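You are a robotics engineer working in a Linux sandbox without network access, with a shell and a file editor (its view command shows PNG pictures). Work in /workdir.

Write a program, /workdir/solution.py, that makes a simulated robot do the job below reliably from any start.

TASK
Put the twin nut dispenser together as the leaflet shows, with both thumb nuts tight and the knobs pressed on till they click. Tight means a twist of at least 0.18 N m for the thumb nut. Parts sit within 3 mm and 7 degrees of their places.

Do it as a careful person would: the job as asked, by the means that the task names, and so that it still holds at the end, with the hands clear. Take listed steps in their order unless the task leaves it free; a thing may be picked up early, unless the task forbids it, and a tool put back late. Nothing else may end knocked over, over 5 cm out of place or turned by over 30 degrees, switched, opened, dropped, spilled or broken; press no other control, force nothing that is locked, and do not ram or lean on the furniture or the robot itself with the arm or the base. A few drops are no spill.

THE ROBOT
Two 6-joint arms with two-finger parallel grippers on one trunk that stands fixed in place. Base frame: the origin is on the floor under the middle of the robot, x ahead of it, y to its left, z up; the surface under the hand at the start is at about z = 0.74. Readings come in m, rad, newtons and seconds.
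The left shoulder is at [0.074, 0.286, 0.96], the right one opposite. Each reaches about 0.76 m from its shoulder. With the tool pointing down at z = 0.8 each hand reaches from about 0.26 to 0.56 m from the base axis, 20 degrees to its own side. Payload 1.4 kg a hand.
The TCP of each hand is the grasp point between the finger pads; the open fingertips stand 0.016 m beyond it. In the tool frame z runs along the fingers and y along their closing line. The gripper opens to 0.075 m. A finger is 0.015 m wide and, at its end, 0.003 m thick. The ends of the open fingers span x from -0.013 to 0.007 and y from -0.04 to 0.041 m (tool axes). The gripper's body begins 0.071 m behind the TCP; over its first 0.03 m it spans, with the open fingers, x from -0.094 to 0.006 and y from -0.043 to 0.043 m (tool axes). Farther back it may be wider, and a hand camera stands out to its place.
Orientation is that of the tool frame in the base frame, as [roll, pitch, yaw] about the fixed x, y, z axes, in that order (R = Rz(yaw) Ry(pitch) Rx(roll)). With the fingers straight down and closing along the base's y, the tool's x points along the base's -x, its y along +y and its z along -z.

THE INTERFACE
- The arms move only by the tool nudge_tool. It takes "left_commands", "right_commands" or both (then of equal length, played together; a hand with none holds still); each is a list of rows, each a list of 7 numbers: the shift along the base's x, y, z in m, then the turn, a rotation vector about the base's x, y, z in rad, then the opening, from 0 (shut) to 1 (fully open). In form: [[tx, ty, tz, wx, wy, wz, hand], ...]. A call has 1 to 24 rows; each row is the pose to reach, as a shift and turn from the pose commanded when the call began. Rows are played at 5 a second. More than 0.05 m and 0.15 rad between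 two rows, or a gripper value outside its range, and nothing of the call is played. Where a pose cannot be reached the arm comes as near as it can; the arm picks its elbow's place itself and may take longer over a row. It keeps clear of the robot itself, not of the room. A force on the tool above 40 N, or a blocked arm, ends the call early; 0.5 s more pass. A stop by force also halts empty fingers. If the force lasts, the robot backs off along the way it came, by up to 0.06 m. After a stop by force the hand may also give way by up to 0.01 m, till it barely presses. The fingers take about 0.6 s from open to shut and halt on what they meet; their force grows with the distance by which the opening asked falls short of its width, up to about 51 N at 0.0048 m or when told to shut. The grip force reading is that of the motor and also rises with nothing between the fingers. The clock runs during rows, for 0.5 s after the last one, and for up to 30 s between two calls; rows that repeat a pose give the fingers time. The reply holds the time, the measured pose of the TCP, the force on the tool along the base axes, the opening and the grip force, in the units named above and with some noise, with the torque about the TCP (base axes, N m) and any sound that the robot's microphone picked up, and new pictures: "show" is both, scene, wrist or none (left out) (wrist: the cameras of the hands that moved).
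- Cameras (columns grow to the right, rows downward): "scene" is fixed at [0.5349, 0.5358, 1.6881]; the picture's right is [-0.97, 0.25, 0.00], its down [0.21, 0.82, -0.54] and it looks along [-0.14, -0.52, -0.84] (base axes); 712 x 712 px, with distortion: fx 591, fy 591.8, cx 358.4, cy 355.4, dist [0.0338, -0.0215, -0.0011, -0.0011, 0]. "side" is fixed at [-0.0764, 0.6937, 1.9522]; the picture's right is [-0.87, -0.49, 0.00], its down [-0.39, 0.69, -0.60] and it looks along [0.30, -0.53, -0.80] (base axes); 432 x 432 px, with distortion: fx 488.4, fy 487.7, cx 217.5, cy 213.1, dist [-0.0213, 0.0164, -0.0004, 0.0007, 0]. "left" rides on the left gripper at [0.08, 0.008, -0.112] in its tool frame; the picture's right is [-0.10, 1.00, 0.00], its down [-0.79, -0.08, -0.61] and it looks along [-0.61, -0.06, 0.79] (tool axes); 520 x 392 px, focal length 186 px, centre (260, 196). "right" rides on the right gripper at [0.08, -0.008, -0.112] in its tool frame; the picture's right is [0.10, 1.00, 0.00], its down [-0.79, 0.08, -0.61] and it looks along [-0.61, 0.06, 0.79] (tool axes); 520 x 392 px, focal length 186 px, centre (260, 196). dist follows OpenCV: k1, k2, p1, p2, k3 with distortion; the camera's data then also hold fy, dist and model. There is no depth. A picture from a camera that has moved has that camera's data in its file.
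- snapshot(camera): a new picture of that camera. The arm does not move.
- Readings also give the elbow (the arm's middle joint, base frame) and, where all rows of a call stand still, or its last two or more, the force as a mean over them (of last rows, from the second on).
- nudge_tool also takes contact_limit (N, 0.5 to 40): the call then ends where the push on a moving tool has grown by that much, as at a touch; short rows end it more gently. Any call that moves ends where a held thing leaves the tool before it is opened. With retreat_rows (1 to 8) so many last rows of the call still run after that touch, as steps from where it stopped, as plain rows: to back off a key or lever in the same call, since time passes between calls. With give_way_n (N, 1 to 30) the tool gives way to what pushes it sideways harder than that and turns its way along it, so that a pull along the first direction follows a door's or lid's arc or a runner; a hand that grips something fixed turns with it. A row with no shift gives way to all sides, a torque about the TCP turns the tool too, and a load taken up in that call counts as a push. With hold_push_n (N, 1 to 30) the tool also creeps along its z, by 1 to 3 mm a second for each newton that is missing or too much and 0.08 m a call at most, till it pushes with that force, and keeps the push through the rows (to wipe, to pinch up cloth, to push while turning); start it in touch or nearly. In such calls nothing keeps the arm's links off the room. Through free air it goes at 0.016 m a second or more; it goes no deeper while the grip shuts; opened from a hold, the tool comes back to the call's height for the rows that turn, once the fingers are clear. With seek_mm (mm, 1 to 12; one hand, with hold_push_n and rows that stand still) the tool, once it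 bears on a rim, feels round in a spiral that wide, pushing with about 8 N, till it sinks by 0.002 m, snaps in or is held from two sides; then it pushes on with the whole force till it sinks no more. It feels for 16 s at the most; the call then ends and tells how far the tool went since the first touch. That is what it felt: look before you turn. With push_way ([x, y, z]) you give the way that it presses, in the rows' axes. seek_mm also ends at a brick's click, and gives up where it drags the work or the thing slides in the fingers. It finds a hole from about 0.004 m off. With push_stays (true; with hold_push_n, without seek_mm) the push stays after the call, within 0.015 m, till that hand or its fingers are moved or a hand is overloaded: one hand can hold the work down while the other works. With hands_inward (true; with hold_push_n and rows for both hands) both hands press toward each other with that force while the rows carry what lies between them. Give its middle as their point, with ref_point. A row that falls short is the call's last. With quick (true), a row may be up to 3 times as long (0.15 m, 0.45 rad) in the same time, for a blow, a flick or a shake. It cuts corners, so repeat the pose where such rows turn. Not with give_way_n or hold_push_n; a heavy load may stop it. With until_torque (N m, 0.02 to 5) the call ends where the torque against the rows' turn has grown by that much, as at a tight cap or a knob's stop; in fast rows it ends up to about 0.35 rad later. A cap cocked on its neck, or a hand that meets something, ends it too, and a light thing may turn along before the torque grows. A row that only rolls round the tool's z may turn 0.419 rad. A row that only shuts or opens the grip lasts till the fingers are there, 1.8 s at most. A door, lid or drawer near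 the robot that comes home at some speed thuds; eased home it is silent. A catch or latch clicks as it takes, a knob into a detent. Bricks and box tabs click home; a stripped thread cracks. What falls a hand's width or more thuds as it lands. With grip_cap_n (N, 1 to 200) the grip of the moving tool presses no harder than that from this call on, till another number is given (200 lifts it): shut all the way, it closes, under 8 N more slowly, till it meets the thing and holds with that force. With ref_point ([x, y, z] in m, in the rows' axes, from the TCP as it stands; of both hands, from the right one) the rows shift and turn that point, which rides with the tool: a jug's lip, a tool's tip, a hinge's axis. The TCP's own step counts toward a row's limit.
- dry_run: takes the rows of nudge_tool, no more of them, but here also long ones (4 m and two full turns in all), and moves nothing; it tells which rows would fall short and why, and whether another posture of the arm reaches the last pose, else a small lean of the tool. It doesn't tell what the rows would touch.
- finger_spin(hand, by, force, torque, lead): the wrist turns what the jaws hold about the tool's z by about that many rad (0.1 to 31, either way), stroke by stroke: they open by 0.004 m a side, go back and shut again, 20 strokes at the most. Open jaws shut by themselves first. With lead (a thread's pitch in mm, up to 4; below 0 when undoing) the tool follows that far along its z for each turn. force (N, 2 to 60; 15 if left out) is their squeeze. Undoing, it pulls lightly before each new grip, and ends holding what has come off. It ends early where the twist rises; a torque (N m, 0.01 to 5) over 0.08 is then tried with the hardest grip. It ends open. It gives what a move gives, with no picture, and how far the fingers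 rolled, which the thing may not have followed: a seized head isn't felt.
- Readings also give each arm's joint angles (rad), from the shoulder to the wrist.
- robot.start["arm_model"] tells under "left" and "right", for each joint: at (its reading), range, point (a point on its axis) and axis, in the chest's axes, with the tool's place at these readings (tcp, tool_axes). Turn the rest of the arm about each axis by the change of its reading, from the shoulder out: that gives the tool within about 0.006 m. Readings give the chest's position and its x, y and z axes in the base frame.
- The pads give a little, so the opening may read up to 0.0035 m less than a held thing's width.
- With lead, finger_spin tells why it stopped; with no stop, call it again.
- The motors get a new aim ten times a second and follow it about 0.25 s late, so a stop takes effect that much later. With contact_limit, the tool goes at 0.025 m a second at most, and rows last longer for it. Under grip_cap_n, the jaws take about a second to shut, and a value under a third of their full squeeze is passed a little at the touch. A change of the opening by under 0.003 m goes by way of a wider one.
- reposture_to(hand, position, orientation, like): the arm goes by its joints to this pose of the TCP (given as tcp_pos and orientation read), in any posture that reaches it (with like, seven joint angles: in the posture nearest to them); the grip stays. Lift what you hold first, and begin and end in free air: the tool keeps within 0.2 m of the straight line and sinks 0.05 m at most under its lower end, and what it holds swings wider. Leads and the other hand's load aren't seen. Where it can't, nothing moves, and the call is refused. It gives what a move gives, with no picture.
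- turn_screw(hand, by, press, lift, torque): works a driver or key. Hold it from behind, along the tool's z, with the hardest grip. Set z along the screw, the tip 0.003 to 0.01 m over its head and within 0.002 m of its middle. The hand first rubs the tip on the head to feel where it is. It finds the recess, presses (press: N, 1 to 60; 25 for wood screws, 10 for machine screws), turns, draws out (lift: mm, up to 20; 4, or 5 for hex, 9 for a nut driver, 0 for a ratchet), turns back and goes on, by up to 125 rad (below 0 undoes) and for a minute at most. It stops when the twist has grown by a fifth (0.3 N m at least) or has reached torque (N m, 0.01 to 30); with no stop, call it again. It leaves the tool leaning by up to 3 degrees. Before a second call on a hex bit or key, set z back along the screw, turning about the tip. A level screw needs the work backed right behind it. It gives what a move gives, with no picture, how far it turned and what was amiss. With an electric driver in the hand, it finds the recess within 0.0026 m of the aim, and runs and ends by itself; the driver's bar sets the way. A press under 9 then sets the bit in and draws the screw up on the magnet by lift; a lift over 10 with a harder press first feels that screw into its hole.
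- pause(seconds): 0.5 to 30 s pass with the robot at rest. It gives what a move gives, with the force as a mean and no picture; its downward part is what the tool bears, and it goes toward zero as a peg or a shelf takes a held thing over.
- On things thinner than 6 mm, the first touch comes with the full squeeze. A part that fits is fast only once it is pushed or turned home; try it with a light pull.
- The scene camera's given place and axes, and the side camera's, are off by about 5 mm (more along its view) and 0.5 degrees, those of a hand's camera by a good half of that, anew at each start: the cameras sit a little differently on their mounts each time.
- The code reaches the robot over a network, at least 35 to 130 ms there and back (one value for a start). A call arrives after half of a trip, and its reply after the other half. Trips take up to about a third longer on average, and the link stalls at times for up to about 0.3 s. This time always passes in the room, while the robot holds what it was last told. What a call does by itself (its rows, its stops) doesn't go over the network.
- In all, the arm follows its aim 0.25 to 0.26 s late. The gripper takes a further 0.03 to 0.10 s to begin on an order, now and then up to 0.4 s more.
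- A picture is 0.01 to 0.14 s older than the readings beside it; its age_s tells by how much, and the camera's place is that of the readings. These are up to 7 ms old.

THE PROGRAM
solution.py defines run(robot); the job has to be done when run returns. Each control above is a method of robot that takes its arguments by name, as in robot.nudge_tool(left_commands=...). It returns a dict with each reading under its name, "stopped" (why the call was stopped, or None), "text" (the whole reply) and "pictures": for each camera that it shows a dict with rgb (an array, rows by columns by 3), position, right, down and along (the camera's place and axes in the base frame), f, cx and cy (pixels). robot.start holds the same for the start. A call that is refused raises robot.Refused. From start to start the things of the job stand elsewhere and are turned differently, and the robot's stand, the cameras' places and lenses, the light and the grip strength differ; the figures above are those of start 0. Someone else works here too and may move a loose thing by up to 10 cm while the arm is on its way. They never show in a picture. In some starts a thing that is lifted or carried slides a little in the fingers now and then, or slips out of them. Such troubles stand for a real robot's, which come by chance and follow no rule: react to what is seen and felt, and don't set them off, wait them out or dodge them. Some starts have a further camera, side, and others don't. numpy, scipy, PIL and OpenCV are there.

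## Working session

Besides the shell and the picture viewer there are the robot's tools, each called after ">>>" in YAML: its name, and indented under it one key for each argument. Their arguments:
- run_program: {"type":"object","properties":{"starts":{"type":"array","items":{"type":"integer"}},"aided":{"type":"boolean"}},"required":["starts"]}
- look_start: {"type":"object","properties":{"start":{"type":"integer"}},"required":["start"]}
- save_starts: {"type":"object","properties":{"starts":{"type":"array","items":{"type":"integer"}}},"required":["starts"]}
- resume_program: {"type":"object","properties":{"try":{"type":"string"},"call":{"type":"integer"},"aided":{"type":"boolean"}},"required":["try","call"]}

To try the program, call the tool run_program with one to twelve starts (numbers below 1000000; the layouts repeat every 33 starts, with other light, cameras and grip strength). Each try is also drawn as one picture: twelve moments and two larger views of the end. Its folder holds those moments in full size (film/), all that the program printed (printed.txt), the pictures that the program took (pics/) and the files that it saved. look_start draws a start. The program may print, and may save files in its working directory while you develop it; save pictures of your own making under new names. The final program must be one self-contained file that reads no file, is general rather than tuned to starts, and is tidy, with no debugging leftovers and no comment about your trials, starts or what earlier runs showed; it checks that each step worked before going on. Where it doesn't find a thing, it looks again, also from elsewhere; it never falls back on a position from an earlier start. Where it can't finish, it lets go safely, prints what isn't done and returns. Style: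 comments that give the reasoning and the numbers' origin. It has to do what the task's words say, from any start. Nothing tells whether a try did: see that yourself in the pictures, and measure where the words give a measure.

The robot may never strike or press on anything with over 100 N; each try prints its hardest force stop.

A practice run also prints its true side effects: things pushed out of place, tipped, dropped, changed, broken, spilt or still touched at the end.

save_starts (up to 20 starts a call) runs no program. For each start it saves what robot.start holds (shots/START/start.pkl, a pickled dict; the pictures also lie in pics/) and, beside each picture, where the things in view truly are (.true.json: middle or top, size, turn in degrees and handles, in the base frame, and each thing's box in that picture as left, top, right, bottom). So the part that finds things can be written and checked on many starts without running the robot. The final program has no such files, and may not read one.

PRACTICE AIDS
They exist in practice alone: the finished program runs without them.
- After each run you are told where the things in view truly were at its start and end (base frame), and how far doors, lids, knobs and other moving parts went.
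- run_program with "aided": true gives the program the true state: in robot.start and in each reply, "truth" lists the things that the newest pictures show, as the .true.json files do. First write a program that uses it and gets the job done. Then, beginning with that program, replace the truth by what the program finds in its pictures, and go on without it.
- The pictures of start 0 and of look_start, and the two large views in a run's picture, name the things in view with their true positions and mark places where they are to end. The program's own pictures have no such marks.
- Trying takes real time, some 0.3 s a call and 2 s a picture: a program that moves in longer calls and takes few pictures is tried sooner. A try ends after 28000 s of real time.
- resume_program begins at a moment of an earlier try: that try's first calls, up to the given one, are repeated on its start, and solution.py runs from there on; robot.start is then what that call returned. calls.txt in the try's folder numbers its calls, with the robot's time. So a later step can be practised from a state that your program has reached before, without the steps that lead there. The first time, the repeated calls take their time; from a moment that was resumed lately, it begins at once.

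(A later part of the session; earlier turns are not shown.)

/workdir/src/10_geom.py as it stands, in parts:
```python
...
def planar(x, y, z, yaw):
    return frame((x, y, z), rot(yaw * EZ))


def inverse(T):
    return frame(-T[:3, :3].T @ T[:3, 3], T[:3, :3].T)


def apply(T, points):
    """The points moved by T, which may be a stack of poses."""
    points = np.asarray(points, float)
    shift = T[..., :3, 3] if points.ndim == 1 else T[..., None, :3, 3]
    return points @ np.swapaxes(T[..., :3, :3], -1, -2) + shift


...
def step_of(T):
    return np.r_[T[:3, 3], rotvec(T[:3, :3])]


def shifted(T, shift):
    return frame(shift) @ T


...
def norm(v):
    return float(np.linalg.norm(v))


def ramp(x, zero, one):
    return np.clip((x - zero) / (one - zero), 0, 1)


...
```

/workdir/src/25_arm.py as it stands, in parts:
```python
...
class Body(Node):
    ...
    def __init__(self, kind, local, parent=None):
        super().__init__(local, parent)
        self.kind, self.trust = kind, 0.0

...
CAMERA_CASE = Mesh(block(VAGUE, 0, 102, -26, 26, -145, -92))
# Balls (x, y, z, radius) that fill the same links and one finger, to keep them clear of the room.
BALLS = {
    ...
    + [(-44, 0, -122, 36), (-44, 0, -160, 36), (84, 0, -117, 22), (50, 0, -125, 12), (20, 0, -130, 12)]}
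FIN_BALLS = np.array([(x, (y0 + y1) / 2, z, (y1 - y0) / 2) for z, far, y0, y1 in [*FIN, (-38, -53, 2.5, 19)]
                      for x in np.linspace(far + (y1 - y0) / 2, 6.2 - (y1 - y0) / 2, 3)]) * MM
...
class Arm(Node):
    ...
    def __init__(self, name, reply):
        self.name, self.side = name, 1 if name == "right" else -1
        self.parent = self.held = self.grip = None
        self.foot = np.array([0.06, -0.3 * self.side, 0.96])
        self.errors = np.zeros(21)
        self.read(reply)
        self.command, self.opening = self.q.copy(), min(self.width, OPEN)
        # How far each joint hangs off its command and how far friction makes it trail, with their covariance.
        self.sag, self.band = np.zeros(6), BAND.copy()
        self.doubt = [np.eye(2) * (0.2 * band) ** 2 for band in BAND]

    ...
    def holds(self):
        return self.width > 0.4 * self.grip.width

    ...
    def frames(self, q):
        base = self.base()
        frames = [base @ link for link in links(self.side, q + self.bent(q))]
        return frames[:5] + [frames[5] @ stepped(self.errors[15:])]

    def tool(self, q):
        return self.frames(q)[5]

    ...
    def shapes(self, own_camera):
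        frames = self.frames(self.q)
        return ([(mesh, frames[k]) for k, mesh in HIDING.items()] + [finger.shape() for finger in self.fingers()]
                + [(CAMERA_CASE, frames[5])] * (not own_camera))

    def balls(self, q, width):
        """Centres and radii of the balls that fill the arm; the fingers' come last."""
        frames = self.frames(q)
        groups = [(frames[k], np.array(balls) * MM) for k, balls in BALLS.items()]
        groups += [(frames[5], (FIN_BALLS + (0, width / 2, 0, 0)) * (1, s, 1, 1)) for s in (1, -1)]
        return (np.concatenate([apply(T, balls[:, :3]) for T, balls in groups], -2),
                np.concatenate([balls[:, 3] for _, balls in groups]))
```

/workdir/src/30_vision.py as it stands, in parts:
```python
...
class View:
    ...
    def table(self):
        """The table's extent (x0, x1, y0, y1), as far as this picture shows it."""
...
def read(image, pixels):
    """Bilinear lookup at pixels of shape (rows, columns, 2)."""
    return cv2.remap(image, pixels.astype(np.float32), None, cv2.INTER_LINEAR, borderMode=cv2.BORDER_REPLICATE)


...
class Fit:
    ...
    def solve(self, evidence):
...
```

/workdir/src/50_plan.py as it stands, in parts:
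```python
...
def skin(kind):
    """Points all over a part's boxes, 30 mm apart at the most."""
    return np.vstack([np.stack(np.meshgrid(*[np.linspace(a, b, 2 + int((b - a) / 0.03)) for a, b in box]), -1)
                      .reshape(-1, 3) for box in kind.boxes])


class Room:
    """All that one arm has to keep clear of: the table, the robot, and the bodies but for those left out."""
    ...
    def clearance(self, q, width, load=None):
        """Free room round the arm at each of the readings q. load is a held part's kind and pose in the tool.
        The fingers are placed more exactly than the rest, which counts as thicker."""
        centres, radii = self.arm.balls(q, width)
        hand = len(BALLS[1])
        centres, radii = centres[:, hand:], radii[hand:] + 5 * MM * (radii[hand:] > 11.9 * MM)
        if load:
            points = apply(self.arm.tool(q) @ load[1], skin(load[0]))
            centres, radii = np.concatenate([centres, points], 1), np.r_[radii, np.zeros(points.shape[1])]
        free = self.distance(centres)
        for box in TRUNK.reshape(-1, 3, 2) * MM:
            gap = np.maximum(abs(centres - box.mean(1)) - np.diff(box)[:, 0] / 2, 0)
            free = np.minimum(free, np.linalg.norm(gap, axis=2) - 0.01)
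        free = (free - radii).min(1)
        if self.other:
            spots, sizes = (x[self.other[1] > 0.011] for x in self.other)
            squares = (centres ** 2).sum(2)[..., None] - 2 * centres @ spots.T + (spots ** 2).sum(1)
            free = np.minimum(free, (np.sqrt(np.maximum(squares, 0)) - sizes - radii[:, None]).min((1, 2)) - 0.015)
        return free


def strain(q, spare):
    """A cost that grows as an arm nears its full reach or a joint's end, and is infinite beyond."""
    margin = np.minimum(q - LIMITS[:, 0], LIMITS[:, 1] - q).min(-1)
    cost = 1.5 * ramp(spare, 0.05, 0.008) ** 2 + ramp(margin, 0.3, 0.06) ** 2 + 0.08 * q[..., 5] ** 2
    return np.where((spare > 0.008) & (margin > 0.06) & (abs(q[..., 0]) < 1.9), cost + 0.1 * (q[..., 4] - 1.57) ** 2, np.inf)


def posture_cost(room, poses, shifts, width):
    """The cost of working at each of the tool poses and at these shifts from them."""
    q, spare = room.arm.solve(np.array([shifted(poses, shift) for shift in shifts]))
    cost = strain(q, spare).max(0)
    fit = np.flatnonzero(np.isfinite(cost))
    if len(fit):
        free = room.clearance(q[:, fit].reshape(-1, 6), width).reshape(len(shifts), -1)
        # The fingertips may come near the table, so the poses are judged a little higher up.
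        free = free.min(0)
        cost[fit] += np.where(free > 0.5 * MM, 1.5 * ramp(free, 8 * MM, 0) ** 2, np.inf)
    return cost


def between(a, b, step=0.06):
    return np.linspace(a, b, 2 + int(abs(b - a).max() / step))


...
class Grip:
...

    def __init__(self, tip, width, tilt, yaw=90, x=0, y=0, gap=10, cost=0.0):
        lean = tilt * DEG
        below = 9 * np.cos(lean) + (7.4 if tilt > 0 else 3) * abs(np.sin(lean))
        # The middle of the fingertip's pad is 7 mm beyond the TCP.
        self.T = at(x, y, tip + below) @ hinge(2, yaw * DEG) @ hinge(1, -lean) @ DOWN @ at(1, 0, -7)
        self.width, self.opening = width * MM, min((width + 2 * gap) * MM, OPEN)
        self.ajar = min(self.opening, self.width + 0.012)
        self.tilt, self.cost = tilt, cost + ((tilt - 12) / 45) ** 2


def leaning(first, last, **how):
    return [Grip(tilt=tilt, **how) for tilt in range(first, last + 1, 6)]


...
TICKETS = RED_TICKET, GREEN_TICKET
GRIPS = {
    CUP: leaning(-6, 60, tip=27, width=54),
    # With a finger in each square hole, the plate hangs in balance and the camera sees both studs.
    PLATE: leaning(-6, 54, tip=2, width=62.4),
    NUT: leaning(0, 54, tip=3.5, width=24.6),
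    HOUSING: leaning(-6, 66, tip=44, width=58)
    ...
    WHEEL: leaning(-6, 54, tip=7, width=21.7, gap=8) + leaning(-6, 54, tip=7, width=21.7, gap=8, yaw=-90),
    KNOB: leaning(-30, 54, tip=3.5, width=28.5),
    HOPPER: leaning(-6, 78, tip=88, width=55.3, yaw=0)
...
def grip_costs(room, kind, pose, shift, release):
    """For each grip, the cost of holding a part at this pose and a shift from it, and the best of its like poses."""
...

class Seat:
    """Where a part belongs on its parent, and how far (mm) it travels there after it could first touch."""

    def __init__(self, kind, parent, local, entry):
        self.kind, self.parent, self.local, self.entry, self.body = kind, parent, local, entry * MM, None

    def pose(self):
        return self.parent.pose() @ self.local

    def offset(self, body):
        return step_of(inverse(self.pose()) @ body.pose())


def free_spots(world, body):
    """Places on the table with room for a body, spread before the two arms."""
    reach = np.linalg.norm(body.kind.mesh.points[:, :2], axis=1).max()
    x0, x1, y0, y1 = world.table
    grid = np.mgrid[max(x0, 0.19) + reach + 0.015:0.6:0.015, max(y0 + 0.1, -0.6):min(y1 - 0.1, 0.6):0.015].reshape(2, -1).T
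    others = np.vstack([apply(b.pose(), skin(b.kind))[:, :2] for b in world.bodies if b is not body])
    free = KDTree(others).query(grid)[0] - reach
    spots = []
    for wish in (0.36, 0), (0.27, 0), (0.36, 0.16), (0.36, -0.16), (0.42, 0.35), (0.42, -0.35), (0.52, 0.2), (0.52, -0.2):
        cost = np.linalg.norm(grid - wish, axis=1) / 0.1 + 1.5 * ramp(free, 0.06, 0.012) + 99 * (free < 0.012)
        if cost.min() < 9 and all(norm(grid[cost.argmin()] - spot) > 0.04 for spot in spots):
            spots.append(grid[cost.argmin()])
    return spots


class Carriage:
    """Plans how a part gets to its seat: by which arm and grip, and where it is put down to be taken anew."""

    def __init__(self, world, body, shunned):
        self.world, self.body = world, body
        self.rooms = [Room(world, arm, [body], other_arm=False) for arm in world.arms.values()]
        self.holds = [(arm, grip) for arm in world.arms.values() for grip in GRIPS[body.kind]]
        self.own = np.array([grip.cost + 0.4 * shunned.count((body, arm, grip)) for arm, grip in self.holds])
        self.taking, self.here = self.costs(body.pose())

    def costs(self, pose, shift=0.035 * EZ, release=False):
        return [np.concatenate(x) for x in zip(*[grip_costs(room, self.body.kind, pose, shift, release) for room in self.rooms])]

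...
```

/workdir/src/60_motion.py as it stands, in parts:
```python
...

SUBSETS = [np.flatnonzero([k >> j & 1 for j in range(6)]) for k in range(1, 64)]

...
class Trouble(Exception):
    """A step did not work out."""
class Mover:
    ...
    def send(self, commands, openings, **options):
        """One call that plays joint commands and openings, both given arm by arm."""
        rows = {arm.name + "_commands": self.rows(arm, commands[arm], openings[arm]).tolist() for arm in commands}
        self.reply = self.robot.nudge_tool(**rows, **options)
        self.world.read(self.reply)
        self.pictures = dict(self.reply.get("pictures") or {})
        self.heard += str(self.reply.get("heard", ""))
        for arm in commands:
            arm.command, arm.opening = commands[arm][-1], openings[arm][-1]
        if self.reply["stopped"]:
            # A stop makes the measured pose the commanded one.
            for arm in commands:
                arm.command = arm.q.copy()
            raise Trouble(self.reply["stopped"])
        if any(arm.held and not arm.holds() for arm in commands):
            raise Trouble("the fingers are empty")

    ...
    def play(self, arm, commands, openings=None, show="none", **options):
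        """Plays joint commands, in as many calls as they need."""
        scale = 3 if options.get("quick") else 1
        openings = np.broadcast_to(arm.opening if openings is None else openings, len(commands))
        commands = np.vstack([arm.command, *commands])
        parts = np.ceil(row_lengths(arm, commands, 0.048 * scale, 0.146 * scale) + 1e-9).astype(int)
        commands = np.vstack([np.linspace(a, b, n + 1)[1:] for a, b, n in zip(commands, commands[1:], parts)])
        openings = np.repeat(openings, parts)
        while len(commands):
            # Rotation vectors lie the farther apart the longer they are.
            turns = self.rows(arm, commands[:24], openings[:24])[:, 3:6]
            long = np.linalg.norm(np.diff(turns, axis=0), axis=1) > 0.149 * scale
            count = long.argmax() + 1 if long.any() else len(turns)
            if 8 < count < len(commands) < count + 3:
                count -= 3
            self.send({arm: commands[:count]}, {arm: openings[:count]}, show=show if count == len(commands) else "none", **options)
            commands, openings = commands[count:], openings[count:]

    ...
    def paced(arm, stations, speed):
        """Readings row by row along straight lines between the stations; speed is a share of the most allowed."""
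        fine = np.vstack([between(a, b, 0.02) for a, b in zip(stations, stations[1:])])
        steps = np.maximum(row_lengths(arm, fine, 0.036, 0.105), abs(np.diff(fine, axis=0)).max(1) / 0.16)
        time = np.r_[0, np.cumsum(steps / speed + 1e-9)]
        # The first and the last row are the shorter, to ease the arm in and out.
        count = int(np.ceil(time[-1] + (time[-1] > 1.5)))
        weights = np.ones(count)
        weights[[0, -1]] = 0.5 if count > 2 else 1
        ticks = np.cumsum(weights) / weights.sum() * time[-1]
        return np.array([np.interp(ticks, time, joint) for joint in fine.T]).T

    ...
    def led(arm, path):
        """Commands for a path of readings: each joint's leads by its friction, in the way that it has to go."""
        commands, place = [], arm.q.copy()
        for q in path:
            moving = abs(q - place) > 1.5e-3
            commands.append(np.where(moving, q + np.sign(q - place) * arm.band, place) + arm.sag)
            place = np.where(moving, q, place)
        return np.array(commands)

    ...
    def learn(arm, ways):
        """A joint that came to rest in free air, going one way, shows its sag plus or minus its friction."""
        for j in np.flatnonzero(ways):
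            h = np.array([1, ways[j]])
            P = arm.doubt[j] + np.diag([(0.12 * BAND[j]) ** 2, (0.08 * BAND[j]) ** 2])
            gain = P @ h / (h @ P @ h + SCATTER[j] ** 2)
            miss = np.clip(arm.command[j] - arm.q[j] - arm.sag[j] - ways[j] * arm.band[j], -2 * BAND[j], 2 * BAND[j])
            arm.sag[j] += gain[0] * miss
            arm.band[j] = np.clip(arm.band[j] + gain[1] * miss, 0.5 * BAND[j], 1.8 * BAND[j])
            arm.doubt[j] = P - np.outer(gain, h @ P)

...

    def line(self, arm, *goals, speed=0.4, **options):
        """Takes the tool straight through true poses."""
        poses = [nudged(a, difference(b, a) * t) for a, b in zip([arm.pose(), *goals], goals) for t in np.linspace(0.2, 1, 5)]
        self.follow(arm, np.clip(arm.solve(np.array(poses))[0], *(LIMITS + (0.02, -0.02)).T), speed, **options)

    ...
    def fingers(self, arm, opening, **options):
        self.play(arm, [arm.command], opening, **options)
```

View /workdir/v/a.png

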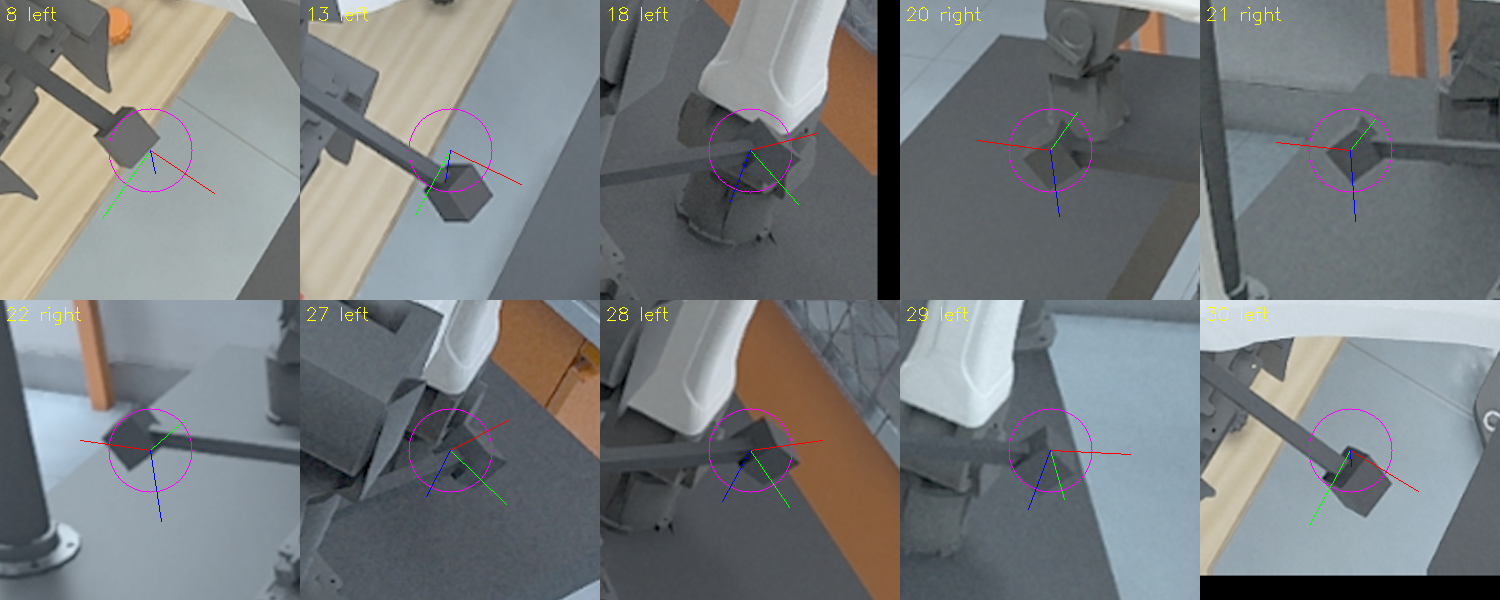

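```bash
cd /workdir; cat > /tmp/ed.py <<'E'
import sys
def sub(f,*pairs):
    p='/workdir/'+(f if '/' in f else __import__('glob').glob('/workdir/src/%s*'%f)[0][9:]); s=open(p).read()
    for a,b in zip(pairs[::2],pairs[1::2]):
        assert s.count(a)==1,(f,s.count(a),a[:70]); s=s.replace(a,b)
    open(p,'w').write(s)
def cut(f,a,b,new):
    """replace from the line starting a up to (not including) b"""
    p='/workdir/'+(f if '/' in f else __import__('glob').glob('/workdir/src/%s*'%f)[0][9:]); s=open(p).read()
    assert s.count(a)==1,(f,s.count(a),a); i=s.index(a); j=s.index(b,i+len(a)) if b else len(s)
    open(p,'w').write(s[:i]+new+s[j:])
E
cp /tmp/ed.py dev/ed.py; cd dev; python3 - <<'E'
from ed import *
# ---- arm
cut('25','# Balls (x, y, z, radius)','FIN_BALLS','''# Balls (x, y, z, radius) that fill the same links of the left arm and one finger, to keep them clear of the room.
# The links' are 5 mm too thick, since they are placed less exactly than the fingers.
BALLS = {
    2: [(x, 0, 60, 47) for x in (0, 60, 120, 180, 245)],
    3: [(0, 0, -50, 47), (62, 0, -74, 47)],
    5: [(x, y, -87, 22) for x in (-10, -44, -78) for y in (-28, 0, 28)]
    + [(-44, 0, -122, 41), (-44, 0, -160, 41), (85, 8, -118, 21), (55, 6, -122, 13), (25, 4, -125, 13)]}
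''')
sub('25','groups = [(frames[k], np.array(balls) * MM) for k, balls in BALLS.items()]','groups = [(frames[k], np.array(balls) * (1, -self.side, 1, 1) * MM) for k, balls in BALLS.items()]',
'''        self.command, self.opening = self.q.copy(), min(self.width, OPEN)
        # How far''','''        self.command, self.opening, self.load = self.q.copy(), min(self.width, OPEN), np.zeros(6)
        self.unlearn()

    def unlearn(self):
        # Rows are steps from the commanded pose, which is not told: after a stop the arm is astray from it.
        self.astray = False
        # How far''',
'''        super().__init__(local, parent)
        self.kind, self.trust = kind, 0.0''','''        super().__init__(local, parent)
        self.kind, self.trust, self.source = kind, 0.0, None''')
# ---- room
cut('50','''        """Free room round the arm''','        if load:','''        """Free room round the arm at each of the readings q. load is a held part's kind and pose in the tool."""
        centres, radii = self.arm.balls(q, width)
''')
cut('50','def strain(','def between(','''def strain(q, spare):
    """A cost that grows as an arm nears its full reach or a joint's end, and is infinite beyond."""
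    margin = np.minimum(q - LIMITS[:, 0], LIMITS[:, 1] - q).min(-1)
    cost = 1.5 * ramp(spare, 0.05, 0.008) ** 2 + 3 * ramp(spare, 0.008, 0.003) + ramp(margin, 0.3, 0.06) ** 2
    cost += 0.08 * q[..., 5] ** 2 + 0.1 * (q[..., 4] - 1.57) ** 2
    return np.where((spare > 0.003) & (margin > 0.06) & (abs(q[..., 0]) < 1.9), cost, np.inf)


def posture_cost(room, poses, shifts, width):
    """The cost of working at each of the tool poses and at these shifts from them.
    Where nothing else will do, the margin round the links may be used up."""
    q, spare = room.arm.solve(np.array([shifted(poses, shift) for shift in shifts]))
    cost = strain(q, spare).max(0)
    fit = np.flatnonzero(np.isfinite(cost))
    if len(fit):
        free = room.clearance(q[:, fit].reshape(-1, 6), width).reshape(len(shifts), -1).min(0)
        cost[fit] += np.where(free > -4 * MM, 1.5 * ramp(free, 8 * MM, 0) ** 2 + 6 * ramp(free, MM, -4 * MM), np.inf)
    return cost


''')
sub('50','def __init__(self, tip, width, tilt, yaw=90, x=0, y=0, gap=10, cost=0.0):','def __init__(self, tip, width, tilt, yaw=90, x=0, y=0, gap=10, cost=0.0):',
'    KNOB: leaning(-30, 54, tip=3.5, width=28.5),','''    # Unless the tool leans well over, the knob hides from the camera the shaft that it has to go on.
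    KNOB: leaning(-30, 12, tip=3.5, width=28.5, cost=4) + leaning(18, 18, tip=3.5, width=28.5, cost=0.8)
    + leaning(24, 54, tip=3.5, width=28.5),''',
'''GRIPS = {
''','''GRIPS = {
    # The stand is held by the plate, once that is screwed on.
    STAND: [g for yaw in (0, 180) for g in leaning(-12, 30, tip=POST_TOP - 4, width=54, yaw=yaw)]
    + [g for yaw in (90, -90) for g in leaning(-12, 30, tip=POST_TOP, width=62.4, yaw=yaw)],
''')
cut('50','class Seat:',None,'''class Seat:
    """Where a part belongs on its support, and how far (mm) it travels there after it could first touch.
    The support is a body, the seat of one, or None for the table."""

    def __init__(self, kind, support, local, entry=0):
        self.kind, self.support, self.local, self.entry, self.body = kind, support, local, entry * MM, None

    @property
    def parent(self):
        return getattr(self.support, "body", None) or self.support

    def pose(self):
        return self.parent.pose() @ self.local if self.parent else self.local

    def offset(self, body):
        return step_of(inverse(self.pose()) @ body.pose())


def free_spots(world, body, taboo):
    """Places on the table with room for a body, spread before the two arms. taboo is a point and a distance
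    to keep from it."""
    reach = np.linalg.norm(body.kind.mesh.points[:, :2], axis=1).max()
    x0, x1, y0, y1 = world.table
    front = max(x0, 0.19) + min(reach, 0.05) + 0.015
    grid = np.mgrid[front:0.6:0.015, max(y0 + 0.1, -0.6):min(y1 - 0.1, 0.6):0.015].reshape(2, -1).T
    others = np.vstack([apply(b.pose(), skin(b.kind))[:, :2] for b in world.bodies if b is not body])
    free = KDTree(others).query(grid)[0]
    if taboo:
        free = np.minimum(free, np.linalg.norm(grid - taboo[0][:2], axis=1) - taboo[1])
    spots = []
    for wish in (0.36, 0), (0.27, 0), (0.36, 0.16), (0.36, -0.16), (0.42, 0.35), (0.42, -0.35), (0.52, 0.2), (0.52, -0.2):
        cost = np.linalg.norm(grid - wish, axis=1) / 0.1 + 2 * ramp(free - reach, 0.06, 0.012) + 99 * (free - reach < 0.012)
        if cost.min() < 9 and all(norm(grid[cost.argmin()] - spot) > 0.04 for spot in spots):
            spots.append(grid[cost.argmin()])
    return spots


class Carriage:
    """Plans how a part gets to its seat: by which arm and grip, and where it is put down to be taken anew.
    The plan may leave some bodies out, and reckon with extra shapes."""

    def __init__(self, world, body, shunned=(), without=(), extra=()):
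        self.world, self.body = world, body
        self.rooms = [Room(world, arm, [body, *without], extra, other_arm=False) for arm in world.arms.values()]
        self.holds = [(arm, grip) for arm in world.arms.values() for grip in GRIPS[body.kind]]
        self.own = np.array([grip.cost + 0.4 * shunned.count((body, arm, grip)) for arm, grip in self.holds])
        self.taking, self.here = self.costs(Seat(body.kind, None, body.pose()))

    def costs(self, seat):
        """For each hold, the cost of taking the part from a seat or bringing it there, and its best like pose."""
        pose = seat.pose()
        shift = (seat.entry + HOVER) * pose[:3, 2] if seat.parent else 0.035 * EZ
        both = [grip_costs(room, self.body.kind, pose, shift, bool(seat.parent)) for room in self.rooms]
        return [np.concatenate(x) for x in zip(*both)]

    def direct(self, seat):
        return (self.taking + self.own + self.costs(seat)[0]).min()

    def stations(self, taboo=None):
        """Seats on the table."""
        kind = self.body.kind
        return [Seat(kind, None, planar(x, y, TABLE + kind.rest, yaw)) for x, y in free_spots(self.world, self.body, taboo)
                for yaw in np.arange(0, kind.period - 0.01 if kind.period else 0.1, 30 * DEG)]

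    def first_leg(self, goals, detour=np.inf, stations=None):
        """The first leg of the best way to one of the goals: its cost, arm and grip, the like pose to take the part
        at, the one to bring it to, and that seat. detour is the cost of putting it down at a station on the way."""
        seats = list(goals)
        costs, poses = (list(x) for x in zip(*[self.costs(seat) for seat in seats]))
        ahead = np.array(costs)
        if (self.taking + self.own + ahead).min() > detour + 0.5 and np.isfinite(self.taking).any():
            for seat in self.stations() if stations is None else stations:
                for known, new in zip((seats, costs, poses), (seat, *self.costs(seat))):
                    known.append(new)
            costs = np.array(costs)
            onward = np.where(np.arange(len(seats)) < len(goals), 0, np.inf)
            for _ in range(3):
                best = (costs + onward[:, None]).min(0) + self.own
                onward = np.minimum(onward, detour + (costs + best).min(1))
            ahead = costs + onward[:, None]
        total = self.taking + self.own + ahead
        i, k = np.unravel_index(total.argmin(), total.shape)
        return total[i, k], *self.holds[k], self.here[k], poses[i][k], seats[i]
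''')
# ---- motion
sub('60','''        if self.reply["stopped"]:
            # A stop makes the measured pose the commanded one.
            for arm in commands:
                arm.command = arm.q.copy()
            raise Trouble(self.reply["stopped"])
''','''        if self.reply["stopped"] or "out of reach" in self.reply["text"]:
            self.world.read(self.robot.pause(seconds=0.5))
            for arm in commands:
                arm.command, arm.astray = arm.q + arm.sag, True
            raise Trouble(self.reply["stopped"] or "the arm fell short")
''',
'commands = np.vstack([arm.command, *commands])\n        parts','commands = np.vstack([arm.command, *np.clip(commands, *COMMANDS)])\n        parts',
'SUBSETS = [','''# Commands stay inside the joints' ranges, and short of the straight elbow.
COMMANDS = np.maximum(LIMITS[:, 0] + 0.004, (-9, -9, 0.28, -9, -9, -9)), LIMITS[:, 1] - 0.004
SUBSETS = [''',
'abs(np.diff(fine, axis=0)).max(1) / 0.16)','(abs(np.diff(fine, axis=0)) / PACE).max(1))',
'SUBSETS = [','''# The joints' turn (rad) in one row at the usual speed.
PACE = np.array([0.1, 0.1, 0.13, 0.16, 0.16, 0.16])
SUBSETS = [''',
'place) + arm.sag)','place) + arm.sag + arm.load)',
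'            arm.sag[j] += gain[0] * miss','            arm.sag[j] = np.clip(arm.sag[j] + gain[0] * miss, -0.06, 0.06)',
'''    def line(self, arm''','''    def regain(self, arm):
        """Finds the commanded pose again: joints that have all just moved trail it by their friction."""
        arm.unlearn()
        ways = np.sign(LIMITS.mean(1) - arm.q)
        self.play(arm, arm.command + np.outer((0.03, 0.06, 0.08), ways))
        arm.command = arm.q + ways * BAND

    def line(self, arm''',
'np.clip(arm.solve(np.array(poses))[0], *(LIMITS + (0.02, -0.02)).T)','np.clip(arm.solve(np.array(poses))[0], *COMMANDS)',
'''            commands, openings = commands[count:], openings[count:]''','''            commands, openings = commands[count:], openings[count:]''')
E
grep -n "HANDLING\|GAP =" ../src/70_hands.py | head -3
```

```text
7:HANDLING = {CUP: (15, 1.0, 1.0), PLATE: (38, 0.8, 0.8), NUT: (30, 0.7, 0.7), HOUSING: (25, 1.2, 1.2),
10:GAP = 4 * MM
35:        self.fingers(arm, 0, grip_cap_n=HANDLING[body.kind][0])
```

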